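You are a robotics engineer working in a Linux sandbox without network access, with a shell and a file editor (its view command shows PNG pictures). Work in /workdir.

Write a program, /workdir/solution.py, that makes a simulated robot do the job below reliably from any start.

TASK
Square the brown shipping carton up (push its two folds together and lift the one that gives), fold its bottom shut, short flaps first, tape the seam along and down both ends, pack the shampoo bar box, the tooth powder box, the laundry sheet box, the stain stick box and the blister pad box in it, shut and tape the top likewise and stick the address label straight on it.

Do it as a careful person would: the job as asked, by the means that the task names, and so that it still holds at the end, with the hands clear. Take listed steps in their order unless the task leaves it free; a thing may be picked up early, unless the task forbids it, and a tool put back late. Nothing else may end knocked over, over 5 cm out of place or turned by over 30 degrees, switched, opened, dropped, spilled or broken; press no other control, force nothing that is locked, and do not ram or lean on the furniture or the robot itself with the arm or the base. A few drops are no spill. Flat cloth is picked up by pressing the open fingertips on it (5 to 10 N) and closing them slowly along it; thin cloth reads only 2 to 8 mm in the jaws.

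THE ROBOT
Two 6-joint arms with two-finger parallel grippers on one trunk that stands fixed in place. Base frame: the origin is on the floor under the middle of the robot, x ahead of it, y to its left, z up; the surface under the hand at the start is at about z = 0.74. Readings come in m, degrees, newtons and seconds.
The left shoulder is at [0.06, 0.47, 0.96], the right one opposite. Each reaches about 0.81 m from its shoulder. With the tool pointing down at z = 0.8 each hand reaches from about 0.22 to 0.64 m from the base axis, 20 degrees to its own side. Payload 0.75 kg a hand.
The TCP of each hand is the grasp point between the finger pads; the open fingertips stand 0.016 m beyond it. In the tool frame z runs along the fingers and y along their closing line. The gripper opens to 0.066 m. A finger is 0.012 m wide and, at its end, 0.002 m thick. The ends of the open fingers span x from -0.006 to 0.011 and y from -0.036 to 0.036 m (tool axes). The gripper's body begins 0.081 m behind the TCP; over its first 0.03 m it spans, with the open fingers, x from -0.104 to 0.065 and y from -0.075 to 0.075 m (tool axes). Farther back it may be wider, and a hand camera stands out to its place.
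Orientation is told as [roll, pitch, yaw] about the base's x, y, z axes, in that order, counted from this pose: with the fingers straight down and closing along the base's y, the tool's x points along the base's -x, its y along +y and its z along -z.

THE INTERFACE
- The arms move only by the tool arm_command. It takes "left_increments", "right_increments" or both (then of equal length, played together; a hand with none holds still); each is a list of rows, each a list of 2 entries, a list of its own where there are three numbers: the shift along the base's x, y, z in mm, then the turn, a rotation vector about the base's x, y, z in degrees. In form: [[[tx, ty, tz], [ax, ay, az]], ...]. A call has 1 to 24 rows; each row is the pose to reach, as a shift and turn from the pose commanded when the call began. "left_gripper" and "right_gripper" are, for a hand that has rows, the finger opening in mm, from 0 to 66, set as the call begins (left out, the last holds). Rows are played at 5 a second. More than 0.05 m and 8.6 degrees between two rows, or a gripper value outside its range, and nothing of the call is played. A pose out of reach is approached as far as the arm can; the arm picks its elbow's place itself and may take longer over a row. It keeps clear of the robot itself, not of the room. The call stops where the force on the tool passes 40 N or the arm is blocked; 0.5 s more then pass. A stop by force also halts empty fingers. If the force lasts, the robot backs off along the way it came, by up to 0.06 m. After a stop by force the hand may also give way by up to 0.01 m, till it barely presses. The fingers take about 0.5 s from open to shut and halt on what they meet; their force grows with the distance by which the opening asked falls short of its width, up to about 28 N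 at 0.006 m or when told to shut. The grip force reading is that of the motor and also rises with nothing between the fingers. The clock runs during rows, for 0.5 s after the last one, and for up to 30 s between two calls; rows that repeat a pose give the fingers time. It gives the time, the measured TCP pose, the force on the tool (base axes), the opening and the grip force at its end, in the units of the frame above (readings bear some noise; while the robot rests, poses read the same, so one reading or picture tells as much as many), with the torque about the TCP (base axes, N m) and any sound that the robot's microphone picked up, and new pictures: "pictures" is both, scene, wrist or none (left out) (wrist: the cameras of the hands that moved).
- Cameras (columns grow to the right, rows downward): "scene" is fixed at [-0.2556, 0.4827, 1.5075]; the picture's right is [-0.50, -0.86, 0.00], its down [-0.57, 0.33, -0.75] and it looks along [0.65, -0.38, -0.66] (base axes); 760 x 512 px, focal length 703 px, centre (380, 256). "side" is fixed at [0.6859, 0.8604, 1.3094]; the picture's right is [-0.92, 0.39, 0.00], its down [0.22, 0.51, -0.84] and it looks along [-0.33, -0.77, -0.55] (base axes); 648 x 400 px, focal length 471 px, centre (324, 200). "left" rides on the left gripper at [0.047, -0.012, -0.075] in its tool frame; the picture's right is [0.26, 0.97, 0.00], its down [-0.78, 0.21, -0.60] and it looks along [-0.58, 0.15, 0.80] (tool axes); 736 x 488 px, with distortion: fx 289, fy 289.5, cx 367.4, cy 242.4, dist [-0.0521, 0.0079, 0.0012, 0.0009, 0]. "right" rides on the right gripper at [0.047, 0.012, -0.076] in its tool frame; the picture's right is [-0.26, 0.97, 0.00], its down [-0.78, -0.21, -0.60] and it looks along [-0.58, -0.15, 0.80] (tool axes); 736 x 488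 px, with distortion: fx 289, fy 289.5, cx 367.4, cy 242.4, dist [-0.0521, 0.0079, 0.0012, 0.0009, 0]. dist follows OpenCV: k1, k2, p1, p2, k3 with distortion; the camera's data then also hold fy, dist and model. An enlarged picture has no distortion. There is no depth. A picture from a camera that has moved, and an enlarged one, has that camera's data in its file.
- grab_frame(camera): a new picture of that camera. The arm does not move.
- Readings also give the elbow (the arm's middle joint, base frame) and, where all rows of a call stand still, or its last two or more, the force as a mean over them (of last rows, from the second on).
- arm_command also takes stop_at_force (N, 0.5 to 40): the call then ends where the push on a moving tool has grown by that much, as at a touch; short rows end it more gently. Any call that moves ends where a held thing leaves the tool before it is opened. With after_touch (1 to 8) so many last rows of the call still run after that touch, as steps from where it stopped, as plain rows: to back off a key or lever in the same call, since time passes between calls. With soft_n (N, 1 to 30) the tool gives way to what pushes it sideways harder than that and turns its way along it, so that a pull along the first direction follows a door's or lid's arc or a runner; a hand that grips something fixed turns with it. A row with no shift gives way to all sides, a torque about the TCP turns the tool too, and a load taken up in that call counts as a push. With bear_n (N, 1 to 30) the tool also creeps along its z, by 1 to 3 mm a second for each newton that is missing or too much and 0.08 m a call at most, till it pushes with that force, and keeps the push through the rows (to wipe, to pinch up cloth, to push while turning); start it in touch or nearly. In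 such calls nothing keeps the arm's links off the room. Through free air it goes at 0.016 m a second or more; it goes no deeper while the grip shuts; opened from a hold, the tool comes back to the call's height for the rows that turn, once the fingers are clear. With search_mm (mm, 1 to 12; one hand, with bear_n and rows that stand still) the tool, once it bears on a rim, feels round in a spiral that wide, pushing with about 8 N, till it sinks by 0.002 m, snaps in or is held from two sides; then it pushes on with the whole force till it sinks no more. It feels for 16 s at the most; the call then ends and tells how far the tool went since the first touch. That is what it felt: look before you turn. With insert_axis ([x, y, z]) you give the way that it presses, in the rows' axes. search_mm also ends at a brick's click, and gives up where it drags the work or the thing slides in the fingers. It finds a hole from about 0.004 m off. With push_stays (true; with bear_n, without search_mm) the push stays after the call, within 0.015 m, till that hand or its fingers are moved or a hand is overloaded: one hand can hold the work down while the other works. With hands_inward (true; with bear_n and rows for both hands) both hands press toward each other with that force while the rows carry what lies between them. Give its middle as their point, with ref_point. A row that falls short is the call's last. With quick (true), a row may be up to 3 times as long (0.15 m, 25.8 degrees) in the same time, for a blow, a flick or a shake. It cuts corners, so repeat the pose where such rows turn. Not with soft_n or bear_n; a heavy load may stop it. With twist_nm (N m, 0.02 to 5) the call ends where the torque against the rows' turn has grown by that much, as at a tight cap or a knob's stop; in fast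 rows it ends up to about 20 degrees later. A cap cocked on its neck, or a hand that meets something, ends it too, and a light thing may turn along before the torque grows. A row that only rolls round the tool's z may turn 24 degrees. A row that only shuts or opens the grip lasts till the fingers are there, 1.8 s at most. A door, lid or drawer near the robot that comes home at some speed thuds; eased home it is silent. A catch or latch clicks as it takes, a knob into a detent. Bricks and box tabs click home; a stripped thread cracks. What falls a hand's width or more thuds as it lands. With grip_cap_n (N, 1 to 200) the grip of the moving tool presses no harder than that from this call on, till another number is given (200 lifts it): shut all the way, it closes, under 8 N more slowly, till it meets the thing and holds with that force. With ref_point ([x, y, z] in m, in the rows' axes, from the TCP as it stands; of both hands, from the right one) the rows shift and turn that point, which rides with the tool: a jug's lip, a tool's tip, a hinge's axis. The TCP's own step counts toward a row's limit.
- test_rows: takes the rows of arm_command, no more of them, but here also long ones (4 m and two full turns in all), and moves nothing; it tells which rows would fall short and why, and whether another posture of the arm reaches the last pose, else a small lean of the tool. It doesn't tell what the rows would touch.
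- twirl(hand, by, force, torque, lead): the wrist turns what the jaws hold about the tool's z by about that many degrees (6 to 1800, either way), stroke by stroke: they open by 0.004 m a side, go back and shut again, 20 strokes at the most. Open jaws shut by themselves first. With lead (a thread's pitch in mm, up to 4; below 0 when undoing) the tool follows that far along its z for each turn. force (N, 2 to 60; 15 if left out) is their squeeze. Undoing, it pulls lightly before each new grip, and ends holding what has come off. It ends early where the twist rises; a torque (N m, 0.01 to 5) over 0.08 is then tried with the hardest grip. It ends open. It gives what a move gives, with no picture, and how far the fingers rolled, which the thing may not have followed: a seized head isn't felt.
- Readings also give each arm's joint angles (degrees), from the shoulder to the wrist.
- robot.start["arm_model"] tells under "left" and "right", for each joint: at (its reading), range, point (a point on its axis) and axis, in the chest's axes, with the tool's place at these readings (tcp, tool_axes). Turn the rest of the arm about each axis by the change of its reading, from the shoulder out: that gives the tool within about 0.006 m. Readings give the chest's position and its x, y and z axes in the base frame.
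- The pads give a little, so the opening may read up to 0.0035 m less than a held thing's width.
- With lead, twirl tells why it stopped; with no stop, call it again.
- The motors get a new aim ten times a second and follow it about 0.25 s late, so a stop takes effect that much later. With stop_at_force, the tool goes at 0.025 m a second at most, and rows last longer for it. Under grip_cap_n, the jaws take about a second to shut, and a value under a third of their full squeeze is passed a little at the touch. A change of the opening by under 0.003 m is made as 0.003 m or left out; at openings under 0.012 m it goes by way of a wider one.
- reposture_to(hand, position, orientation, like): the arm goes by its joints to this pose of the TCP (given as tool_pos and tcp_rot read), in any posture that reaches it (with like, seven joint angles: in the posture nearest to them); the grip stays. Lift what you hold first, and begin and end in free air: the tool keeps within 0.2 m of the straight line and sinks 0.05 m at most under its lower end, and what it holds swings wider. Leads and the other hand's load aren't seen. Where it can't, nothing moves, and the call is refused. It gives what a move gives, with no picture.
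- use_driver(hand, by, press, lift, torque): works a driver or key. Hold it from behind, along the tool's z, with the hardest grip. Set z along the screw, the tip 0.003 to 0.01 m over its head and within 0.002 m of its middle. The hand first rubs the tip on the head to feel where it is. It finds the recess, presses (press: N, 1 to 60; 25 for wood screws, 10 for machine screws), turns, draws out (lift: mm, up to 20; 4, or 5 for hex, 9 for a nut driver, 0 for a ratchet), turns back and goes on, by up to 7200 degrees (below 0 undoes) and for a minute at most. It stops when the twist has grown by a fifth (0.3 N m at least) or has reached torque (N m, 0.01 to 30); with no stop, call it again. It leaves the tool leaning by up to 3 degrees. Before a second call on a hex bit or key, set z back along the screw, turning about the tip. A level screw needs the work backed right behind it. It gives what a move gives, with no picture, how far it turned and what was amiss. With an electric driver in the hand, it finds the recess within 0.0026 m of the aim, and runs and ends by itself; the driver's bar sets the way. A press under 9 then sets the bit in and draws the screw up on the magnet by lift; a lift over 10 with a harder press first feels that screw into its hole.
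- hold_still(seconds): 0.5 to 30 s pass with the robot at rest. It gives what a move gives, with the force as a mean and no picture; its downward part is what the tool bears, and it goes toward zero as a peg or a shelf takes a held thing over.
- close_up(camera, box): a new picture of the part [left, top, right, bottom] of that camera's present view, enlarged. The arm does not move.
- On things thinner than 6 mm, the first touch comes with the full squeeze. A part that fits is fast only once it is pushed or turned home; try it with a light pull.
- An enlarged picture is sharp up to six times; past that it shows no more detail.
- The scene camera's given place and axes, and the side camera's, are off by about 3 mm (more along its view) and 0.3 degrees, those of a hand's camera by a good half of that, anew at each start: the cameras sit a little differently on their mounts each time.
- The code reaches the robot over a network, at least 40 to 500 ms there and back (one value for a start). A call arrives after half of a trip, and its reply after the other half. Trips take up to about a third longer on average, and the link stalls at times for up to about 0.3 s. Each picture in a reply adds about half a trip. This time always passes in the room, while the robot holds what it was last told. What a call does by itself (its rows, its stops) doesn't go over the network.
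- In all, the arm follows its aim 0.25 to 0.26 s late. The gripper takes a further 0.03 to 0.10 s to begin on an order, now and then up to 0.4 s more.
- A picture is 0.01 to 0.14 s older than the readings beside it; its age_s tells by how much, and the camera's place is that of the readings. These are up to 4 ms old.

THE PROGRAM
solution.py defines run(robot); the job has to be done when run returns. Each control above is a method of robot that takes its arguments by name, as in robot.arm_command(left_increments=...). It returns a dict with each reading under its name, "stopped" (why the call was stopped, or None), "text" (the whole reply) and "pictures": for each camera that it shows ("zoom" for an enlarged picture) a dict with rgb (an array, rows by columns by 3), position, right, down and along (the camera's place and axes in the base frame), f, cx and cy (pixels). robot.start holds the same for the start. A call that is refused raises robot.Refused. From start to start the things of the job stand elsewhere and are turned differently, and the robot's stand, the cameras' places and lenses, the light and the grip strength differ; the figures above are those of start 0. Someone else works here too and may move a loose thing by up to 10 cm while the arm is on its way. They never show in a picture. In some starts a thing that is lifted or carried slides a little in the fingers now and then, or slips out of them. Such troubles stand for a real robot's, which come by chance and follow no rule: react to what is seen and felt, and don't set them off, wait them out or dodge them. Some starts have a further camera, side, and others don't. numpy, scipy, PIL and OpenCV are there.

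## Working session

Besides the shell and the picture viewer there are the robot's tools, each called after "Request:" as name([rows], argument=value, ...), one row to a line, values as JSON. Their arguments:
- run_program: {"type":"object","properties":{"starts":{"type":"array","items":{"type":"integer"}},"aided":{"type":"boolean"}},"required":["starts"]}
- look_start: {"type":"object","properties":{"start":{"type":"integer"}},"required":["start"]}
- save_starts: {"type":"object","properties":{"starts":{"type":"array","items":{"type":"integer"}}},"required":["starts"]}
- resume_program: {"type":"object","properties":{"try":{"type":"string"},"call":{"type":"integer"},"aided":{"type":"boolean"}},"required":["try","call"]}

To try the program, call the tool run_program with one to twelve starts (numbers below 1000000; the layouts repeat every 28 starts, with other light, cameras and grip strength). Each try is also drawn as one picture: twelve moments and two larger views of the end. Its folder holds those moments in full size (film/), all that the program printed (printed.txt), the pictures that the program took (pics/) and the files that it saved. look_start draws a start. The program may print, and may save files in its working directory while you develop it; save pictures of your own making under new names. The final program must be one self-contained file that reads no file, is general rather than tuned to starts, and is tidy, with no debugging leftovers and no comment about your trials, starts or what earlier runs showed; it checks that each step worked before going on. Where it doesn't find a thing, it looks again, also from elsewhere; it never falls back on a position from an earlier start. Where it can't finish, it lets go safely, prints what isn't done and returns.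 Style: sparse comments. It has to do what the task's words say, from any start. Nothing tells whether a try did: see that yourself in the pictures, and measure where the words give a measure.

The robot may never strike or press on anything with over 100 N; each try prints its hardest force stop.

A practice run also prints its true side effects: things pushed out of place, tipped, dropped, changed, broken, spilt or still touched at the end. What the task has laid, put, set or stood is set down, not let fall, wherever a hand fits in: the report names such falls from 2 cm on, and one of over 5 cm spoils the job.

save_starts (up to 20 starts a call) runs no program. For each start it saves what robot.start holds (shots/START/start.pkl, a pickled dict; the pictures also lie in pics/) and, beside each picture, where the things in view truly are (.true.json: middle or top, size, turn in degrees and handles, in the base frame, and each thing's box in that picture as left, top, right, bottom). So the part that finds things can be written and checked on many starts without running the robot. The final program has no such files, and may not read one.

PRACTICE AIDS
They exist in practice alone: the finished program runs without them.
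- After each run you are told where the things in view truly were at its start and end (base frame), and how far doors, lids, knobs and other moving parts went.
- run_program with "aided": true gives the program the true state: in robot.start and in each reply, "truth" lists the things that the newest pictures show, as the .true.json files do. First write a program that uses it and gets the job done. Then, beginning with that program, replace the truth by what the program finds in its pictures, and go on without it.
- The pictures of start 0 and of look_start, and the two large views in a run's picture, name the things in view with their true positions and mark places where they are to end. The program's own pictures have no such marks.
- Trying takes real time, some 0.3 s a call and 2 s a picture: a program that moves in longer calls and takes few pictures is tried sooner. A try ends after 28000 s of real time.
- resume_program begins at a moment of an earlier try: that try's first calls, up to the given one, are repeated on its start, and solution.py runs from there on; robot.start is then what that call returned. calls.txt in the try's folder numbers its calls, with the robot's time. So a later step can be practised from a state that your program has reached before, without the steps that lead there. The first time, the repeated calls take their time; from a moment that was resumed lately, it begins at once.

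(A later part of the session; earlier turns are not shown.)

```bash
cd /workdir; cat src/e_fit.py src/f_things.py src/f_things2.py
```

```text
def refine(residuals, x, spread, scale, rounds=2, worth=1):
    """Robust Gauss-Newton fit of x, held near 0 by its spread."""
    x = np.array(x, float)
    for _ in range(rounds):
        r = residuals(x)
        J = np.column_stack([(residuals(x + 0.01 * d) - r) / 0.01 for d in np.eye(len(x))])
        step = np.zeros(len(x))
        for _ in range(5):
            w = worth / (1 + ((r + J @ step) / scale) ** 2) / scale ** 2
            H = J.T @ (J * w[:, None]) + np.diag(spread ** -2.0)
            step = -np.linalg.solve(H, J.T @ (w * r) + x / spread ** 2)
        x += step
    return x, np.sqrt(np.diag(np.linalg.inv(H)))


class Outline:
    """Points on the edges of some blocks, and where pictures show the rim of their silhouette."""

    def __init__(self, blocks, weights, spacing):
        self.weights, rows = weights, []
        for k, block in enumerate(blocks):
            for axis, bit in enumerate((4, 2, 1)):
                n = round(block.size[axis] / spacing)
                rows += [(8 * k + a, 8 * k + a + bit, (i + 0.5) / n) for a in range(8) if not a & bit for i in range(n)]
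        self.a, self.b, self.s = map(np.array, zip(*rows))

    def points(self, blocks):
        corners = np.vstack([b.corners() for b in blocks])
        return corners[self.a] + self.s[:, None] * (corners[self.b] - corners[self.a])

    def rim(self, view, blocks, off):
        """Which points lie on the silhouette's rim, their pixels, outward normals and pixels per mm."""
        corners, points = np.vstack([b.corners() for b in blocks]), self.points(blocks)
        both, part = np.vstack([points, corners]), np.r_[self.a, :len(corners)] // 8
        depth, px = view.depth(both), view.project(both)
        mask = np.zeros(view.rgb.shape[:2], np.uint8)
        for k in range(len(blocks)):
            hull = px[(part == k) & (depth > 0.02)]
            if len(hull) > 2:
                cv2.fillConvexPoly(mask, cv2.convexHull((16 * hull).astype(np.int32)), 1, shift=4)
        px, depth = px[:len(points)], depth[:len(points)]
        t = view.project(points + 0.01 * (corners[self.b] - corners[self.a])) - px
        n = t[:, ::-1] * (1, -1) / (np.linalg.norm(t, axis=1, keepdims=True) + 1e-9)
        side = np.subtract(*(view.sample(mask, px + d * n, 9, cv2.INTER_NEAREST).astype(int) for d in (-1.7, 1.7)))
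        k = np.nonzero((np.abs(side) == 1) & (depth > 0.04))[0]
        zoom = view.f[0] / depth[k] / 1000
        n = n[k] * side[k, None]
        return k, px[k] + zoom[:, None] * off[:2] + n * off[2], n, zoom

    def across(self, view, px, n, steps):
        return self.weights[view.sample(view.kinds, px[:, None] + steps[..., None] * n[:, None], UNSEEN, cv2.INTER_NEAREST)]

    def find(self, view, blocks, off, reach):
        """Look across the rim, as far as `reach` mm, for where the thing's colours give way to others."""
        k, px, n, zoom = self.rim(view, blocks, off)
        if not len(k):
            return k, px, n, zoom
        pitch = np.maximum(reach * zoom, 3)[:, None] / 12
        steps = np.arange(-19.5, 20) * pitch
        total = np.cumsum(self.across(view, px, n, steps), 1)
        inner, outer = (total[:, 6:-6] - total[:, :-12]) / 6, (total[:, 12:] - total[:, 6:-6]) / 6
        places = steps[:, 6:-6] + pitch / 2
        best, rows = ((inner - outer) * (1 - 0.4 * (places / pitch / 14) ** 2)).argmax(1), np.arange(len(k))
        good = (inner[rows, best] > 0.45) & (outer[rows, best] < -0.45)
        return k[good], (px + places[rows, best, None] * n)[good], n[good], zoom[good]

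    def agreement(self, views, blocks, offs):
        """The share of the rim in sight that the pictures bear out, and how many points do."""
        good = bad = 0
        for view, off in zip(views, offs):
            k, px, n, zoom = self.rim(view, blocks, off)
            if len(k):
                inner, outer = self.across(view, px, n, np.maximum(4 * zoom, 2.5)[:, None] * (-1, 1)).T
                good, bad = good + np.sum((inner > 0) & (outer < 0)), bad + np.sum((inner < 0) | (outer > 0.9))
        return good / (good + bad + 3), good


class Fit:
    """A shape, given as blocks by its parameters, fitted to its silhouettes. Each picture may be a little off and its colours may bleed."""

    def __init__(self, views, shape, spread, weights, reach=25, spacing=0.012, foot=1.0):
        outline, m = Outline(shape(np.zeros(len(spread))), weights, spacing), len(spread)
        spread = np.r_[spread, np.ravel([(v.slack, v.slack, 0.7) for v in views])]
        x = np.zeros(len(spread))
        for far in [reach] + [r for r in (40, 25, 15, 9, 5, 4) if r <= reach]:
            blocks = shape(x[:m])
            seen = [outline.find(v, blocks, off, far) for v, off in zip(views, x[m:].reshape(-1, 3))]
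            points = outline.points(blocks)
            slopes = np.array([(outline.points(shape(x[:m] + 0.1 * d)) - points) / 0.1 for d in np.eye(m)])

            def residuals(y, x=x):
                moved = points + np.tensordot(y[:m] - x[:m], slopes, 1)
                return np.concatenate([(((v.project(moved[k]) - px) * n).sum(1) + off[2]) / zoom + n @ off[:2]
                                       for v, (k, px, n, zoom), off in zip(views, seen, y[m:].reshape(-1, 3))])

            trust = np.where(points[:, 2] < TABLE + 0.012, foot, 1)
            worth = np.concatenate([trust[k] * np.minimum(zoom, 1) * 15 / (len(k) + 30) for k, px, n, zoom in seen])
            x, doubt = refine(residuals, x, spread, max(far / 3, 1.5), 1, worth)
        self.x, self.doubt, self.offs = x[:m], doubt[:m], x[m:].reshape(-1, 3)
        self.share, self.support = outline.agreement(views, shape(self.x), self.offs)


class Plan:
    """The table from above, in cells."""

    CELL = 0.004
    XS, YS = np.arange(0.12, 0.92, CELL), np.arange(-0.8, 0.8, CELL)

    @classmethod
    def spots(cls, z):
        return grid(cls.XS, cls.YS, [z]).reshape(len(cls.XS), -1, 3)

    @classmethod
    def evidence(cls, views, weights, z):
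        """What the pictures say of each cell at that height. Steep views count most."""
        spots = cls.spots(z)
        votes = np.array([weights[v.kinds_at(spots)] for v in views])
        say = np.array([v.steepness(spots) ** 2 for v in views]) * (votes != 0)
        return ((votes * say).sum(0) / (say.sum(0) + 0.15)).astype(np.float32)

    @classmethod
    def search(cls, evidence, blocks, yaws, count=1, setting=None):
        """The likeliest places (x, y, yaw) for the footprint of the blocks, which stands out from its setting."""
        half = int((max(np.linalg.norm(b.corners()[:, :2], axis=1).max() for b in blocks + [setting or blocks[0]]) + 0.012) / cls.CELL) + 1
        span, scores = cls.CELL * np.arange(-half, half + 1), []
        for yaw in yaws:
            cells = grid(span, span, [0]) @ rot(Z, yaw)
            gap = lambda b: b.distance(cells + b.pose.p[2] * Z).reshape(len(span), -1)
            off = np.min([gap(b) for b in blocks], 0)
            inside, around = off <= 0, (off > 0) & (gap(setting) < 0 if setting else off < 0.012)
            kernel = inside / inside.sum() - (1 if setting else 0.5) * around / around.sum()
            scores.append(cv2.filter2D(evidence, -1, kernel.astype(np.float32), borderType=cv2.BORDER_CONSTANT))
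        best, turn, places = np.max(scores, 0), np.argmax(scores, 0), []
        for _ in range(count):
            i, j = np.unravel_index(best.argmax(), best.shape)
            places.append((cls.XS[i], cls.YS[j], yaws[turn[i, j]]))
            best[max(i - 10, 0):i + 11, max(j - 10, 0):j + 11] = -9
        return places

    @classmethod
    def read(cls, chart, points):
        i, j = (np.clip(np.rint((points[..., k] - axis[0]) / cls.CELL).astype(int), 0, len(axis) - 1) for k, axis in enumerate((cls.XS, cls.YS)))
        return chart[i, j]
LONG, SHORT, CARD = 0.24, 0.17, 0.0035
HALF_LONG, HALF_SHORT, FLAP, HALF = 0.051, 0.047, 0.086, 0.1366
TOP = HALF_LONG + CARD
FRONT, RIGHT, BACK, LEFT = range(4)
STAGES = OPEN, SHORT_IN, LONG_IN, SPRUNG, SHUT = (0, 0, 0, 0), (0, 56, 0, 56), (30, 80, 30, 80), (52, 87, 52, 87), (90, 90, 90, 90)
FLAT = Block((0, 0, 0.0062), (LONG + SHORT + 0.002, 2 * HALF - 0.002, 0.0085))
BOXES = {"shampoo bar": (GREEN, (0.07, 0.05, 0.034)), "tooth powder": (TEAL, (0.07, 0.045, 0.036)), "laundry sheet": (BLUE, (0.1, 0.052, 0.03)),
         "stain stick": (YELLOW, (0.095, 0.034, 0.032)), "blister pad": (PINK, (0.08, 0.048, 0.026))}
GUN_LEVEL, LABEL_LEVEL = TABLE + 0.029, TABLE + 0.075
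GUN = [Block((-0.0885, -0.016, 0.003), (0.13, 0.02, 0.032)), Block(level(0.1227, -0.026, 0.003, -44.6), (0.075, 0.004, 0.048))]
GUN += [Block(level(0.0356, 0.012, 0.003, a), (0.101, 0.02, 0.046)) for a in np.arange(0, 180, 22.5)]
GUN_HULL = [Block((-0.0885, -0.016, 0), (0.13, 0.024, 0.044)), Block((0.0356, 0, 0), (0.1, 0.12, 0.058)), Block((0.12, -0.028, 0), (0.07, 0.07, 0.058))]
# On its side as it belongs, on the other side, on its back, and upright.
GUN_RESTS = [Pose((0, 0, z), rot(Y, -pitch) @ rot(X, roll)) for roll, pitch, z in ((0, 0, 0), (180, 0, 0), (-90, 21, 0.019), (90, 7, 0.015))]
LABEL = Block((0, 0, 0), (0.114, 0.076, 0.0004))
FEEDER = Block((0.026, 0, -0.038), (0.118, 0.12, 0.075))
FEEDER_HULL = [FEEDER, Block((0, 0, -0.037), (0.116, 0.08, 0.076))]
CARDBOARD = weigh(([BROWN], 1), ([ORANGE], 0.8), ([BARE, WHITE], -1), ([GREEN, TEAL, BLUE, PINK], -0.7))
GUN_COLOURS = weigh(([RED, ORANGE], 1), ([PINK], 0.5), ([BARE, WHITE], -1), ([BROWN], -0.7))


def nudged(pose, x):
    return Pose(pose.p + vec(x[0], x[1], 0) / 1000, rot(Z, x[2]) @ pose.R)


def place(views, blocks, weights, guess, reach=25, spacing=0.01):
    """Slide and turn a thing on the table till it fits the pictures."""
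    fit = Fit(views, lambda x: [b.at(nudged(guess, x)) for b in blocks], vec(40, 40, 25), weights, reach, spacing)
    fit.pose = nudged(guess, fit.x)
    return fit


def best_of(fits, share=0.5, support=12):
    """The first of the fits that is plainly right, else the best one that will do."""
    best = None
    for fit in fits:
        if fit.share > share and fit.support >= support and fit.doubt[:2].max() < 9 and (not best or fit.share > best.share):
            best = fit
            if fit.share > 0.85:
                break
    return best


def kinds_over(views, block):
    return np.array([v.kinds_at(block.pose @ (grid(*[np.linspace(-0.48, 0.48, 6)] * 3) * block.size)) for v in views])


def share_of(views, block, *colours):
    """How much of the block shows these colours, where it is in sight."""
    kinds = kinds_over(views, block)
    return np.isin(kinds, colours).sum() / (np.sum(kinds < DARK) + 10)


def find_flat(views):
    """The flat carton's middle, its x toward the fold that gives. That is the end farther from the slots of the upper face."""
    places = Plan.search(Plan.evidence(views, CARDBOARD, TABLE + 0.01), [FLAT], np.arange(-150, 30, 5))
    fit = best_of(place(views, [FLAT], CARDBOARD, level(x, y, TABLE, yaw), 40, 0.015) for x, y, yaw in places)
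    if fit:
        def slots(pose):
            dips = []
            for v in views:
                spots = pose @ grid(-0.035 + np.linspace(-0.012, 0.012, 25), np.r_[-0.12:-0.06:8j, 0.06:0.12:8j], [0.012]).reshape(25, -1, 3)
                light, card = v.sample(v.logs[..., 0], v.project(spots)), (v.kinds_at(spots) == BROWN)[[0, 1, -2, -1]].all(0)
                dips += list((np.median(light, 0) - light.min(0))[card])
            return np.median(dips) if len(dips) > 3 else np.nan

        other = fit.pose.turned(Z, 180)
        return other if slots(other) > 1.5 * slots(fit.pose) + 0.05 else fit.pose


def find_box(views, name, near=None):
    """A box as it lies: a block whose x is the longer side of its footprint."""
    colour, (a, b, c) = BOXES[name]
    weights = weigh(([colour], 1), ([WHITE], 0.7 if colour == BLUE else 0.3), ([BARE], -1), ([BROWN], -0.7))
    weights[PINK] += 0.6 * (colour == BLUE)
    weights[ORANGE] += 0.6 * (colour == YELLOW)

    def fitted(size, guess):
        fit = place(views, [Block((0, 0, 0), size)], weights, guess, 15, 0.006)
        fit.block, fit.share = Block(fit.pose, size), fit.share - 0.08 * (size[2] != c)
        fit.share *= share_of(views, fit.block, colour) > 0.08 and np.mean(kinds_over(views, fit.block) < DARK, 1).max() > 0.5
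        return fit

    def tries():
        if near:
            yield fitted(near.size, near.pose)
        for size in ((a, b, c), (a, c, b), (b, c, a)):
            z = TABLE + max(c, size[2] / 2)
            own = cv2.GaussianBlur(Plan.evidence(views, weigh((range(DARK), -0.01), ([colour], 1)), z), (0, 0), 5)
            own = cv2.dilate(own, cv2.getStructuringElement(cv2.MORPH_ELLIPSE, (35, 35))) if colour == BLUE else own
            evidence = np.where(own > 0.25 * own.max(), Plan.evidence(views, weights, z), np.float32(-1))
            for x, y, yaw in Plan.search(evidence, [Block((0, 0, 0), size)], np.arange(0, 180, 15), 2 if size[2] == c else 1):
                yield fitted(size, level(x, y, TABLE + size[2] / 2, yaw))

    fit = best_of(tries())
    return fit and Block(fit.pose.turned(Z, 180 * bool(near and fit.pose.gap(near.pose)[1] > 90)), fit.block.size)


def find_handle(views):
    bar, red = Block((0, 0, 0), GUN[0].size), Plan.evidence(views, weigh((range(DARK), -0.3), ([RED], 1)), GUN_LEVEL + 0.01)
    (x, y, yaw), = Plan.search(red, [bar], np.arange(0, 180, 10))
    handle = level(x, y, GUN_LEVEL, yaw)
    return handle if share_of(views, bar.at(handle), RED) > 0.25 else None


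def find_gun(views, near=None, fell=False):
    """Once it has fallen, the gun may rest in any way and show its pale side plate."""
    weights = GUN_COLOURS * (np.arange(len(GUN_COLOURS)) != WHITE if fell else 1)

    def fitted(guess):
        fit = place(views, GUN, weights, guess)
        fit.share *= share_of(views, GUN[0].at(fit.pose), RED) > 0.5
        return fit

    def tries():
        if near:
            yield fitted(near)
        handle = find_handle(views)
        for rest in GUN_RESTS[:None if fell else 1] if handle else ():
            yield from (fitted(handle.turned(Z, turn) @ rest.moved(-(rest @ GUN[0].pose.p) * (1, 1, 0))) for turn in (0, 180))
        for x, y, yaw in Plan.search(Plan.evidence(views, weights, GUN_LEVEL + 0.015), GUN, np.arange(-180, 180, 10), 3):
            yield fitted(level(x, y, GUN_LEVEL, yaw))

    fit = best_of(tries(), 0.45, 20)
    return fit and fit.pose


def find_label(views, near=None):
    """The label's middle, its x pointing from the free end into the dark blue feeder."""
    feeder = [DARK, BLUE]

    def fitted(guess):
        steep = [v for v in views if v.steepness(guess.p) > 0.4] or views
        fit = place(steep, [LABEL], weigh(([WHITE], 1), (feeder, -1), ([BARE], -0.7)), guess, 15, 0.006)
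        rim = np.vstack([grid(np.linspace(-0.015, 0.07, 8), (-0.05, 0.05), [0]), grid([0.072], np.linspace(-0.04, 0.04, 8), [0])])
        around = np.concatenate([v.kinds_at(fit.pose @ rim) for v in steep])
        fit.share *= np.isin(around, feeder).sum() > 0.7 * np.sum(around != UNSEEN)
        return fit

    def tries():
        if near:
            yield fitted(near)
        evidence = Plan.evidence(views, weigh((range(DARK), 0.2), ([WHITE], 1), (feeder, -1)), LABEL_LEVEL)
        for x, y, yaw in Plan.search(evidence, [LABEL], np.arange(-180, 180, 10), 4, FEEDER):
            yield fitted(level(x, y, LABEL_LEVEL, yaw))

    fit = best_of(tries(), 0.55)
    return fit and fit.pose


def find_table(views, least):
    """A frame on the table's front edge whose x points onto the table, and how far the table runs to the left of it."""
    spots = Plan.spots(TABLE)
    plans = [(v.sample(v.logs, v.project(spots)), v.kinds_at(spots) == BARE) for v in views]

    def rims(axis, way):
        onward = lambda chart, cells: np.roll(chart, -way * cells, axis)
        return sum(np.clip(np.linalg.norm(onward(logs, 1) - onward(logs, -1), axis=2) - 0.06, 0, 0.25)
                   * onward(bare, 2) * onward(bare, 5) * (onward(logs[..., 1], -2) > 3.6) for logs, bare in plans)

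    front, line = rims(0, 1), grid([0], np.arange(-0.55, 0.55, 0.008), [0])
    edge = max((level(x, 0, TABLE, yaw) for x in np.arange(0.14, 0.4, 0.004) for yaw in range(-12, 13)), key=lambda e: Plan.read(front, e @ line).sum())
    ys = np.arange(min(least, 0.75), 0.78, 0.004)
    ends = np.median(Plan.read(cv2.dilate(rims(1, -1), np.ones((1, 5))), edge @ grid(np.arange(0.02, 0.45, 0.008), ys, [0])).reshape(-1, len(ys)), 0)
    return edge, ys[ends.argmax()] if ends.max() > 0.05 else ys[-1]
class Carton:
    """The opened carton. Its x runs along the long walls, its z toward the upper flaps. Flap angles count inward."""

    def __init__(self, pose, corner=90.0, upper=OPEN, lower=OPEN):
        self.pose, self.corner, self.upper, self.lower, self.yaw = pose, corner, vec(*upper), vec(*lower), pose.yaw

    @property
    def standing(self):
        return self.pose.R[2, 2] > 0.9

    def but(self, **changes):
        return Carton(**{"pose": self.pose, "corner": self.corner, "upper": self.upper, "lower": self.lower, **changes})

    def opened(self, corner):
        """The carton at another angle, with the front wall where it is."""
        (sin, cos), (was_sin, was_cos) = sincos(corner), sincos(self.corner)
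        return self.but(pose=self.pose @ Pose(SHORT / 2 * vec(cos - was_cos, sin - was_sin, 0)), corner=corner)

    def hinge(self, k, end=1):
        """A flap's crease: x along it, y out of the carton, z along the unfolded flap."""
        sin, cos = sincos(self.corner)
        side = 1 if k in (RIGHT, BACK) else -1
        if k in (FRONT, BACK):
            p, out = side * SHORT / 2 * vec(cos, sin, 0) + end * HALF_LONG * Z, side * Y
        else:
            p, out = side * LONG / 2 * X + end * HALF_SHORT * Z, side * vec(sin, -cos, 0)
        return self.pose @ Pose(p, np.column_stack([end * out[1] * X - end * out[0] * Y, out, end * Z]))

    def flap(self, k, angle):
        return self.hinge(k) @ Pose((0, 0, 0), rot(X, angle))

    def blocks(self):
        plates = []
        for k, (length, half) in enumerate(((LONG, HALF_LONG), (SHORT, HALF_SHORT)) * 2):
            plates.append(Block((0, CARD / 2, -half), (length + CARD, CARD, 2 * half)).at(self.hinge(k)))
            for end, angle in ((1, self.upper[k]), (-1, self.lower[k])):
                plates.append(Block((0, 0, FLAP / 2), (length - 0.005, CARD, FLAP)).at(self.hinge(k, end) @ Pose((0, CARD / 2, 0), rot(X, angle))))
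        return plates

    def hull(self):
        corners = self.pose.inv() @ np.vstack([b.corners() for b in self.blocks()])
        return Block((corners.min(0) + corners.max(0)) / 2, np.ptp(corners, axis=0)).at(self.pose)

    def resting(self):
        return self.but(pose=self.pose.moved((TABLE - min(b.corners()[:, 2].min() for b in self.blocks())) * Z))


def find_carton(views, guess, skew=3.0, flaps=4.0, others=()):
    """Fit the carton's place, its corner and its upper flaps, which may be off by about `skew` and `flaps` degrees."""
    def fitted(start):
        make = lambda x: start.but(pose=nudged(start.pose, x), corner=start.corner + x[3], upper=start.upper + x[4:]).resting()
        # The shadow at its foot is brown too, so those edges count little.
        fit = Fit(views, lambda x: make(x).blocks(), np.r_[30, 30, 15, skew, np.zeros(4) + flaps], CARDBOARD, 25, 0.015, foot=0.15)
        fit.carton = make(fit.x)
        return fit

    def tries():
        yield from map(fitted, (guess, *others))
        if guess.standing:
            yield from (fitted(guess.but(upper=upper)) for upper in STAGES if np.abs(guess.upper - upper).max() > 15)
        elif skew > 10:
            yield from (fitted(guess.opened(corner)) for corner in (5, 20, 45, 70))
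        blocks = guess.resting().blocks()
        points = Outline(blocks, CARDBOARD, 0.04).points(blocks) - guess.pose.p
        shifts = grid(*[np.arange(-0.135, 0.14, 0.015)] * 2, [0])
        turns = np.arange(-50, 51, 10)
        scores = [sum(CARDBOARD[v.kinds_at(shifts[:, None] + guess.pose.p + points @ rot(Z, turn).T)].sum(1) for v in views) for turn in turns]
        k, n = np.unravel_index(np.argmax(scores), np.shape(scores))
        yield fitted(guess.but(pose=guess.pose.moved(shifts[n]).turned(Z, turns[k])))

    fit = best_of(tries(), 0.6, 60)
    return fit and fit.carton
```

```bash
cd /workdir; cat src/g_calib.py src/h_watch.py src/i_boxes.py
```

```text
def flat_outline(slots):
    """Points on the rim of the flat carton's upper face, with the rim's direction and its outward side."""
    left, slot, right, gap = -(LONG + SHORT) / 2, (SHORT - LONG) / 2, (LONG + SHORT) / 2, 0.0025
    at = lambda u, w: vec(u, w, 0.0068 + 0.0059 * min((u - left) / SHORT, 1))
    sides = [(at(left, -0.045), at(left, 0.045), -X, 5), (at(right, -0.045), at(right, 0.045), X, 5)]
    for s in (1, -1):
        near, short, long = s * 0.055, s * 0.1338, s * HALF
        sides += [(at(left + gap, short), at(slot - gap, short), s * Y, 8), (at(slot + gap, long), at(right - gap, long), s * Y, 14),
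                  (at(left + gap, near), at(left + gap, short), -X, 5), (at(right - gap, near), at(right - gap, long), X, 5)]
        if slots:
            sides += [(at(slot - gap, near), at(slot - gap, short), X, 4), (at(slot + gap, near), at(slot + gap, long), -X, 4)]
    rows = [(p, unit(b - a), out) for a, b, out, n in sides for p in np.linspace(a, b, n + 2)[1:-1]]
    return [np.array(column) for column in zip(*rows)]


def flat_edges(view, camera, points, along, outward, reach):
    """Look across the rim, as far as `reach` pixels, for where the face's colour ends. Gives which points were found, the pixels and normals."""
    def tones(px):
        f = view.sample(view.logs, px)
        return np.stack([f[..., 0] - f[..., 2], f[..., 0] - f[..., 1], f.mean(-1)], -1)

    inner = view.project(np.vstack([s * points + (1 - s) * points.mean(0) for s in (0.4, 0.7)]), camera)
    brown = view.sample(view.kinds, inner, UNSEEN, cv2.INTER_NEAREST) == BROWN
    inner = tones(inner[brown] if brown.sum() > 5 else inner)
    face = np.median(inner[inner[:, 2] > np.percentile(inner[:, 2], 85) - 0.5], 0)
    px = view.project(points, camera)
    t = view.project(points + 1e-3 * along, camera) - px
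    t /= np.linalg.norm(t, axis=1)[:, None] + 1e-9
    n = t[:, ::-1] * (1, -1)
    n *= np.sign(((view.project(points + 1e-3 * outward, camera) - px) * n).sum(1))[:, None]
    s = np.arange(-reach - 3, reach + 3.1, 0.5)
    profile = np.mean([tones(px[:, None] + s[:, None] * n[:, None] + k * t[:, None]) for k in (-1, 0, 1)], 0)
    f = np.dstack([profile[..., 0], np.exp(profile[..., 2] - face[2])])
    inside = (np.abs(profile[:, :-6] - face) < (0.15, 0.07, 0.5)).all(2)
    step = np.linalg.norm(f[:, 6:] - f[:, :-6], axis=2) * inside * np.exp(-0.5 * (s[3:-3] / reach) ** 2)
    k, rows = step.argmax(1), np.arange(len(px))
    fine = np.linalg.norm(f[:, 4:-2] - f[:, 2:-4], axis=2)
    w = np.maximum(fine - 0.3 * fine[rows, k][:, None], 0) * (np.abs(np.arange(step.shape[1]) - k[:, None]) <= 3)
    found = px + ((w * s[3:-3]).sum(1) / (w.sum(1) + 1e-9))[:, None] * n
    good = (step[rows, k] > 0.2) & (tones(found + 7 * n)[:, 2] > face[2] - 0.9)
    return np.nonzero(good)[0], found[good], n[good]


def calibrate(views, arms, flat, first_reach=45):
    """Fit the joints' zero errors, the cameras' mounts and the flat carton's pose to pictures of it. Also gives the worst picture's share of good edges."""
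    names = sorted({v.name for v in views})
    spread = np.r_[8, 8, 1.5, [1.2, 0.7, 0.5, 3.5, 1.2, 3.5] * 2,
                   np.ravel([(1.2, 1.2, 1.2, 0.2, 0.2, 0.2) if name in arms else (2, 2, 3, 0.2, 0.2, 0.2) for name in names])]
    bent = [v.q + Arm.FLEX * arms[v.name].chain.torques(v.q) if v.name in arms else None for v in views]

    def parts(x):
        return dict(zip(arms, x[3:15].reshape(2, 6))), {name: Pose(y[:3] / 1000, from_rotvec(y[3:])) for name, y in zip(names, x[15:].reshape(-1, 6))}

    def cameras(x):
        offsets, mounts = parts(x)
        return [(v.told if q is None else arms[v.name].chain.forward(q + offsets[v.name]) @ v.mount) @ mounts[v.name] for v, q in zip(views, bent)]

    def misses(x):
        rim = nudged(flat, x) @ points
        return [((v.project(rim[k], camera) - px) * n).sum(1) for v, camera, (k, px, n) in zip(views, cameras(x), seen)]

    x = np.zeros(len(spread))
    for reach in (first_reach, 30, 18, 10, 5, 3):
        points, along, outward = flat_outline(reach <= 5)
        pose = nudged(flat, x)
        seen = [flat_edges(v, camera, pose @ points, along @ pose.R.T, outward @ pose.R.T, reach) for v, camera in zip(views, cameras(x))]
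        x = refine(lambda y: np.concatenate(misses(y)), x, spread, max(reach / 4, 0.8))[0]
    return nudged(flat, x), *parts(x), min(np.sum(np.abs(r) < 1.5) / len(points) for v, r in zip(views, misses(x)) if v.name in arms)
class Watching(Machine):
    """Keeps track of where things are."""

    def __init__(self, robot):
        super().__init__(robot)
        self.fixed = {name: View(p, name) for name, p in robot.start["pictures"].items() if name in ("scene", "side")}
        self.tables, self.mounts, self.boxes, self.zones = {}, {}, {}, []
        self.flat = self.carton = self.gun = self.label = None
        self.gun_fell = False

    def obstacles(self, but=None):
        skip = but, self.left.cargo, self.right.cargo
        blocks = [box for name, box in self.boxes.items() if name not in skip]
        if self.gun and "gun" not in skip:
            blocks += [b.at(self.gun) for b in GUN_HULL]
        if self.label:
            blocks += [b.at(self.label) for b in FEEDER_HULL]
        if self.carton:
            blocks.append(self.carton.hull())
        return blocks

    def picture(self, name, at=None, half=0.25):
        """A hand camera's view, or a fixed camera's, enlarged round a place."""
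        whole, box = self.fixed.get(name), None
        if whole and at is not None:
            span = whole.size / whole.size[1] * whole.f[0] * half / norm(whole.pose.p - at)
            box = np.clip(whole.project(at) + np.outer((-1, 1), span), 0, whole.size).astype(int)
        if box is not None and np.ptp(box, axis=0).min() > 30:
            view = View(self.robot.close_up(camera=name, box=box.ravel().tolist())["pictures"]["zoom"], name)
        else:
            view = View(self.robot.grab_frame(camera=name)["pictures"][name], name)
        if not whole:
            arm = self.arms[name]
            view.q, view.mount, view.slack = arm.q.copy(), arm.told.inv() @ view.told, 20
            view.pose, view.hidden = arm.pose @ view.mount, [arm.pose @ points for points in arm.in_sight()]
        if self.mounts:
            view.pose, view.slack = view.pose @ self.mounts[name], 2
        view.table = self.tables[name] if name in self.tables else table_colour([view])
        return view

    def look(self, at=None, half=0.25, hands=HANDS):
        return [self.picture(name, at, half) for name in (*self.fixed, *hands)]

    def past_carton(self, views):
        """The views, with the carton blanked out."""
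        for view in views if self.carton else ():
            view.hidden.append(self.carton.hull().corners())
        return views

    def facing(self, arm, eye, at):
        """A handy pose at `eye` from which the hand's camera sees a place."""
        def cost(pose):
            q, margin = arm.chain.solve(pose)
            return np.abs(q - arm.q).max() - 20 * min(margin, q[4] - 10, 20) - 2e4 * min(arm.room(pose, 0.066, blocks)[0], 0.03)

        d, blocks = unit(at - eye), self.obstacles()
        return min((Pose(eye, rot(d, roll) @ aim(d, X) @ rot(Y, 17)) for roll in range(0, 360, 30)), key=cost)

    def watch(self, at, find, what, hands=HANDS, offset=(-0.06, 0.28, 0.21), half=0.25):
        """Look at a place with the hands drawn back to their sides, and again from elsewhere if `find` gives nothing."""
        for k, shift in enumerate(((0, 0, 0), (0.07, 0.03, 0.05), (-0.05, -0.06, 0.1))):
            eyes = {name: at + (vec(*offset) + shift) * (1, 1 if name == "left" else -1, 1) for name in hands}
            self.swing(**{name: self.facing(self.arms[name], eye, at) for name, eye in eyes.items()},
                       grip={name: 66 for name in hands if not self.arms[name].cargo}, rest=1)
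            found = find(self.look(at, half + 0.12 * k, hands))
            if found:
                return found
        raise Trouble(f"{what} is not to be seen where it should be")

    def see_flat(self):
        self.flat = self.watch(self.flat.p if self.flat else vec(0.42, 0, TABLE), find_flat, "the flat carton", offset=(-0.06, 0.22, 0.26), half=0.3)
        return self.flat

    def see_carton(self, guess=None, **looseness):
        self.carton = guess = (guess or self.carton).resting()
        self.carton = self.watch(guess.pose.p, lambda views: find_carton(views, guess, **looseness), "the carton")
        return self.carton

    def glance(self, **looseness):
        """Check on the carton without moving the hands."""
        self.carton = find_carton(self.look(self.carton.pose.p), self.carton, **looseness) or self.carton
        return self.carton

    def see_gun(self):
        watch = lambda at, find: self.watch(at.p, lambda views: find(self.past_carton(views)), "the tape gun", ["right"], (-0.1, 0.02, 0.22), 0.2)
        fell, self.gun_fell = self.gun_fell, True  # If it doesn't show, it is next looked for as fallen.
        at = watch(self.gun, find_handle) if fell else self.gun
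        self.gun, self.gun_fell = watch(at, lambda views: find_gun(views, self.gun, fell)), fell

    def see_label(self):
        self.label = self.watch(self.label.p, lambda views: find_label(views[-1:], self.label) or find_label(views, self.label),
                                "the label", ["right"], (-0.08, 0, 0.15), 0.12)

    def learn_arms(self):
        """Look at the flat carton from several postures to learn where the hands truly are."""
        self.mounts = {}
        self.flat = find_flat(self.look(hands=())) or self.see_flat()
        views = self.look(hands=())
        for x, y, z, roll in ((0.33, 0.14, 0.96, -30), (0.27, 0.32, 0.94, -100), (0.47, 0.28, 0.94, -95), (0.52, 0.38, 0.94, 105)):
            eyes = [(vec(x, side * y, z), unit(self.flat.p - vec(x, side * y, z)), side * roll) for side in (1, -1)]
            self.swing(*[Pose(p, rot(d, spin) @ aim(d, np.cross(Z, d)) @ rot(Y, 17)) for p, d, spin in eyes], rest=1)
            for name, arm in self.arms.items():
                arm.learn()
                views.append(self.picture(name))
        fit = next((fit for fit in (calibrate(views, self.arms, self.flat, reach) for reach in (45, 70, 30)) if fit[3] > 0.25), None)
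        if not fit:
            raise Trouble("the pictures of the flat carton don't agree")
        self.flat, offsets, self.mounts, _ = fit
        self.tables = {name: table_colour([v for v in views if v.name == name]) for name in self.mounts}
        for name, arm in self.arms.items():
            arm.offset = offsets[name]
            arm.let_be()

    def chart_table(self, views):
        """Note where a box may be put."""
        spots = Plan.spots(TABLE)
        self.edge, end = find_table(views, max(box.corners()[:, 1].max() for box in self.boxes.values()) + 0.01)
        self.bare = Plan.evidence(views, weigh((range(DARK), -1), ([BARE], 1)), TABLE) > 0.3
        for box in self.boxes.values():
            self.bare |= box.distance(spots) < 0.02
        along, across, _ = (self.edge.inv() @ spots).transpose(2, 0, 1)
        self.bare &= (along > 0) & (across < end - 0.015)

    def survey(self):
        """Find the table's edge, the boxes, the tape gun and the label."""
        views, found = self.look(hands=()), {}
        finders = {"tape gun": find_gun, "label": find_label, **{name: partial(find_box, name=name) for name in BOXES}}
        for k, (left, right) in enumerate((((0.3, 0.36), (0.33, -0.28)), ((0.48, 0.28), (0.46, -0.42)), ((0.48, 0.5), (0.3, -0.5)), ((0.44, 0.12), (0.44, -0.16)))):
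            self.swing(*[Pose((*p, 1.03), hand(0, 90)) for p in (left, right)], rest=1)
            views += [self.picture(name) for name in HANDS]
            if k:
                found = {name: found.get(name) or find(views) for name, find in finders.items()}
                if all(found.values()):
                    self.gun, self.label, self.boxes = found.pop("tape gun"), found.pop("label"), found
                    return self.chart_table(views)
        raise Trouble("not found: " + ", ".join(name for name in found if not found[name]))
ANY_GRIP = range(0, 51, 10), (0, 0.014, 0.028)
# In the order of packing: the hand's pitches and shifts on the box, the carton's end that it goes to, and its lean there.
STOWAGE = {"shampoo bar": ((23, 18), (0.012, 0.018), 1, 20), "tooth powder": ((31, 26), (0.005, 0.015), 1, -20),
           "blister pad": ((-3, -8, 2), (-0.016, -0.023), -1, 20), "stain stick": ((0, -6, 4), (-0.018, -0.028), -1, -20),
           "laundry sheet": ((14, 8, 20, 28), (0, 0.012, -0.012), 0, 0)}


def box_grip(box, pitch, shift):
    """The hand in the box's frame, leaning toward its x."""
    R, top = hand(0, 90 - pitch), box.size[2] / 2
    return Pose((-shift, 0, max(0.005 - top, top - 0.026) - (fingers(0.066) @ R.T)[:, 2].min()), R)


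def jaws_for(box):
    return min(box.size[1] + 0.022, 0.066)


def best_grip(arm, box, blocks, pitches, shifts):
    """The roomiest way to take a box: the box as it will be held, and the hand in its frame."""
    best = -np.inf, None
    for pitch, shift in grid(pitches, shifts):
        grip, worth = box_grip(box, pitch, shift), -0.1 * abs(pitch - pitches[0]) - 100 * abs(shift - shifts[0])
        for held in (box.pose, box.pose.turned(Z, 180)) if worth + 10 > best[0] else ():
            gap, margin = arm.room(held @ grip, jaws_for(box), blocks)
            score = worth + min(1000 * gap - 2, margin - 3, 10)
            if gap > 0.002 and margin > 3 and score > best[0]:
                best = score, (Block(held, box.size), grip)
    return best[1]


def footprint(box):
    return box.pose @ (grid(np.linspace(-0.5, 0.5, 5), (-0.5, 0, 0.5), [-0.4]) * box.size)


class Handling(Watching):
    """Picks boxes up and puts them aside."""

    def sighted(self, arm, name, box):
        """The box as it shows from close by."""
        views = [self.picture(arm.name)]
        seen = find_box(views, name, box) or find_box(views + self.look(box.pose.p, 0.15, ()), name, box)
        self.boxes[name] = seen or box
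        if not seen or seen.size[2] != box.size[2] or np.any(np.array(seen.pose.gap(box.pose)) > (0.015, 12)):
            raise Trouble(f"the {name} box is not where it was")
        return seen

    def still_there(self, arm, name, box):
        views = [self.picture(arm.name)]
        if share_of(views, box, BARE, BROWN) > max(0.45, 3 * share_of(views, box, BOXES[name][0])):
            raise Trouble(f"the {name} box has been moved")

    def pick(self, arm, name, box, grip):
        """Take a box after a last look at it, and lift it clear of the others."""
        blocks, grasp, jaws = self.obstacles(name), box.pose @ grip, jaws_for(box)
        backs = [grasp.moved(up * Z - back * grasp.R[:, 2]) for back, up in ((0.1, 0.01), (0.07, 0.05), (0.04, 0.08))]
        aloof = next((p for p in backs if np.all(np.array(arm.room(p, jaws, blocks)) > (0.006, 3))), backs[-1])
        arm.point = vec(0, 0, 0)
        self.swing(**{arm.name: aloof}, grip={arm.name: 66})
        self.settle(arm, within=0.0015)
        box = self.sighted(arm, name, box)
        grasp = box.pose @ grip
        self.move(**{arm.name: grasp.moved(0.005 * Z - 0.04 * grasp.R[:, 2])}, grip={arm.name: 1000 * jaws}, rest=1)
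        self.settle(arm, within=0.0015)
        self.still_there(arm, name, box)
        self.move(**{arm.name: grasp}, speed=0.06)
        self.move(grip={arm.name: 0}, rest=4, grip_cap_n=9)
        if not -0.008 < arm.width - box.size[1] < 0.005:
            raise Trouble(f"the jaws missed the {name} box")
        arm.load, arm.held, arm.cargo = [(-0.7 * Z, vec(0, 0, 0))], [Block(grip.inv(), box.size)], name
        self.move(**{arm.name: grasp.moved(0.055 * Z)})

    def set_down(self, arm, pose, jaws):
        self.move(**{arm.name: pose.moved(0.012 * Z)}, speed=0.1)
        self.settle(arm, within=0.002)
        if arm.width < 0.015:
            raise Trouble(f"the {arm.cargo} box slipped out")
        self.move(**{arm.name: pose}, speed=0.04)
        arm.empty()
        self.move(grip={arm.name: 1000 * jaws}, rest=2, grip_cap_n=200)

    def put_down(self, arm, there):
        """Set the box in the hand down on the table."""
        name, goal = arm.cargo, there.pose @ arm.held[0].pose.inv()
        self.swing(**{arm.name: goal.moved(0.055 * Z)})
        self.set_down(arm, goal, jaws_for(there))
        self.boxes[name] = there
        self.move(**{arm.name: [goal.moved(-0.04 * goal.R[:, 2]), goal.moved(0.06 * Z - 0.08 * goal.R[:, 2])]})

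    def handy(self, name, box):
        """How the left hand can take a box for packing while the carton stands at the work place."""
        upright = [] if self.carton else [Block((0, 0, 0.095), (0.26, 0.19, 0.19)).at(self.place)]
        return best_grip(self.left, box, self.obstacles(name) + upright, *STOWAGE[name][:2])

    def parking(self, arm, name, box, grip, zones):
        """A free place for a box that is handy for the left hand. The right hand passes it on by way of the flat carton."""
        blocks, shoulder, spots = self.obstacles(name), self.left.chain.shoulder, []
        relay = arm is self.right and self.flat
        taken = blocks if relay else blocks + [Block(zone.pose, zone.size - 0.01) for zone in zones]
        for spot in self.flat @ grid(np.arange(-0.15, 0.16, 0.03), (-0.06, 0, 0.06), [0.011]) if relay else grid(
                np.arange(self.edge.p[0] + 0.06, 0.67, 0.02), np.arange(-0.1, 0.68, 0.02), [TABLE]):
            for turn in (0, 25, -25, 50, -50, 90, -90):
                there = Block(level(*spot + box.size[2] / 2 * Z, heading(spot - shoulder) + turn), box.size)
                gap = min(b.distance(footprint(there)).min() for b in taken)
                if gap > 0.018 and (relay or Plan.read(self.bare, footprint(Block(there.pose, box.size + 0.03))).mean() > 0.9):
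                    spots.append((min(gap, 0.05) - 0.2 * abs(norm((spot - shoulder)[:2]) - 0.42) - 0.0001 * abs(turn), there))
        for _, there in sorted(spots, key=lambda s: -s[0]):
            if np.all(np.array(arm.room(there.pose @ grip, jaws_for(box), blocks)) > (0.008, 10)):
                if self.handy(name, there) if arm is self.left else best_grip(self.left, there, blocks, ANY_GRIP[0], [0]):
                    return there

    def pull_in(self, arm, name, far):
        """Press the farther finger's pad on a box that lies too far out, and draw it toward the shoulder."""
        box, blocks = self.boxes[name], self.obstacles(name)
        out = heading(box.pose.p - arm.chain.shoulder)
        way, options = toward(out), []
        for dip, side, near in grid((62, 56, 50, 44), (1, -1), (0, 0.005, 0.01)):
            jaws = min((box.size[2] - 0.006) / sincos(dip)[1], 0.066)
            pose = tip_at(box.pose.p + box.size[2] / 2 * Z - near * way, hand(out, dip, 90 * side), y=side * jaws / 2)
            gap, margin = np.min([arm.room(pose.moved(d), jaws, blocks) for d in (-0.005 * Z, -far * way)], 0)
            clear = box.distance(pose @ (fingers(jaws)[:6] * (1, side, 1))).min()
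            options.append((min(1000 * gap, margin, 1000 * clear, 4) - 100 * near + 0.01 * dip, pose, jaws, side))
        _, pose, jaws, side = max(options, key=lambda option: option[0])
        arm.point = vec(0.0025, side * jaws / 2, 0.016)
        self.swing(**{arm.name: pose.moved(0.02 * Z - 0.08 * pose.R[:, 2])}, grip={arm.name: 66})
        self.settle(arm, within=0.0015)
        seen = self.sighted(arm, name, box)
        pose = pose.moved(seen.pose.p - box.pose.p)
        self.move(**{arm.name: pose.moved(0.012 * Z - 0.005 * way)}, grip={arm.name: 1000 * jaws}, speed=0.1)
        self.settle(arm, within=0.0015)
        self.still_there(arm, name, seen)
        self.move(**{arm.name: pose}, push={arm.name: -6 * Z}, speed=0.03)
        self.move(**{arm.name: pose.moved(-far * way)}, speed=0.05, may_stop=True)
        self.move(**{arm.name: arm.goal.moved(0.08 * Z - 0.02 * way)}, push={arm.name: 0})
        self.boxes[name] = Block(box.pose.moved(-far * way), box.size)

    def put_aside(self, names, lanes=()):
        """Move the first of these boxes that can be taken to a better place, or else make one easier to take. Gives whether it did."""
        for arm, name in [(arm, name) for arm in self.arms.values() for name in names]:
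            way = best_grip(arm, self.boxes[name], self.obstacles(name), *ANY_GRIP)
            there = way and self.parking(arm, name, *way, [*self.zones, *lanes])
            if there:
                self.pick(arm, name, *way)
                self.put_down(arm, there)
                return True
        for name in names:
            box = self.boxes[name]
            arm = min(self.arms.values(), key=lambda arm: norm(box.pose.p - arm.chain.shoulder))
            out = (box.pose.p - arm.chain.shoulder) * (1, 1, 0)
            takeable = lambda far: best_grip(arm, Block(box.pose.moved(-far * unit(out)), box.size), [], *ANY_GRIP)
            far = next((far + 0.02 * (far > 0) for far in np.arange(0, 0.15, 0.015) if takeable(far)), 0)
            lane = Block(level(*box.pose.p - (far + 0.02) / 2 * unit(out), heading(out)), (far + 0.08, box.size[0] + 0.02, 0.1))
            others = [other for other in self.boxes if other != name and lane.distance(footprint(self.boxes[other])).min() < 0.03 * (not far)]
            if others and not lanes and self.put_aside(others, [lane]):
                return True
            if self.flat:  # The lower finger goes ahead of the box and must not push the flat carton off the table.
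                far = min(far, FLAT.at(self.flat).distance(box.pose.p) + self.flat.p[0] - self.edge.p[0] - 0.115)
            if far > 0.02:
                self.pull_in(arm, name, far)
                return True
        return False

    def find_boxes(self):
        """Look for the boxes that are still on the table. Gives the names of those that don't show."""
        if self.right.goal.p[1] > -0.25:
            self.swing(right=Pose((0.35, -0.35, 1.03), hand(0, 90)))
        views = self.past_carton(self.look(hands=()))
        for x, y in ((0.33, 0.33), (0.48, 0.24), (0.46, 0.48), (0.42, 0.1)):
            self.swing(Pose((x, y, 1.04), hand(0, 90)), grip={"left": 66}, rest=1)
            views += self.past_carton([self.picture("left")])
            found = {name: find_box(views, name, box) for name, box in self.boxes.items()}
            self.boxes.update({name: box for name, box in found.items() if box})
            if all(found.values()):
                break
        self.flat = self.flat and (find_flat(views) or self.flat)
        return [name for name, box in found.items() if not box]
```

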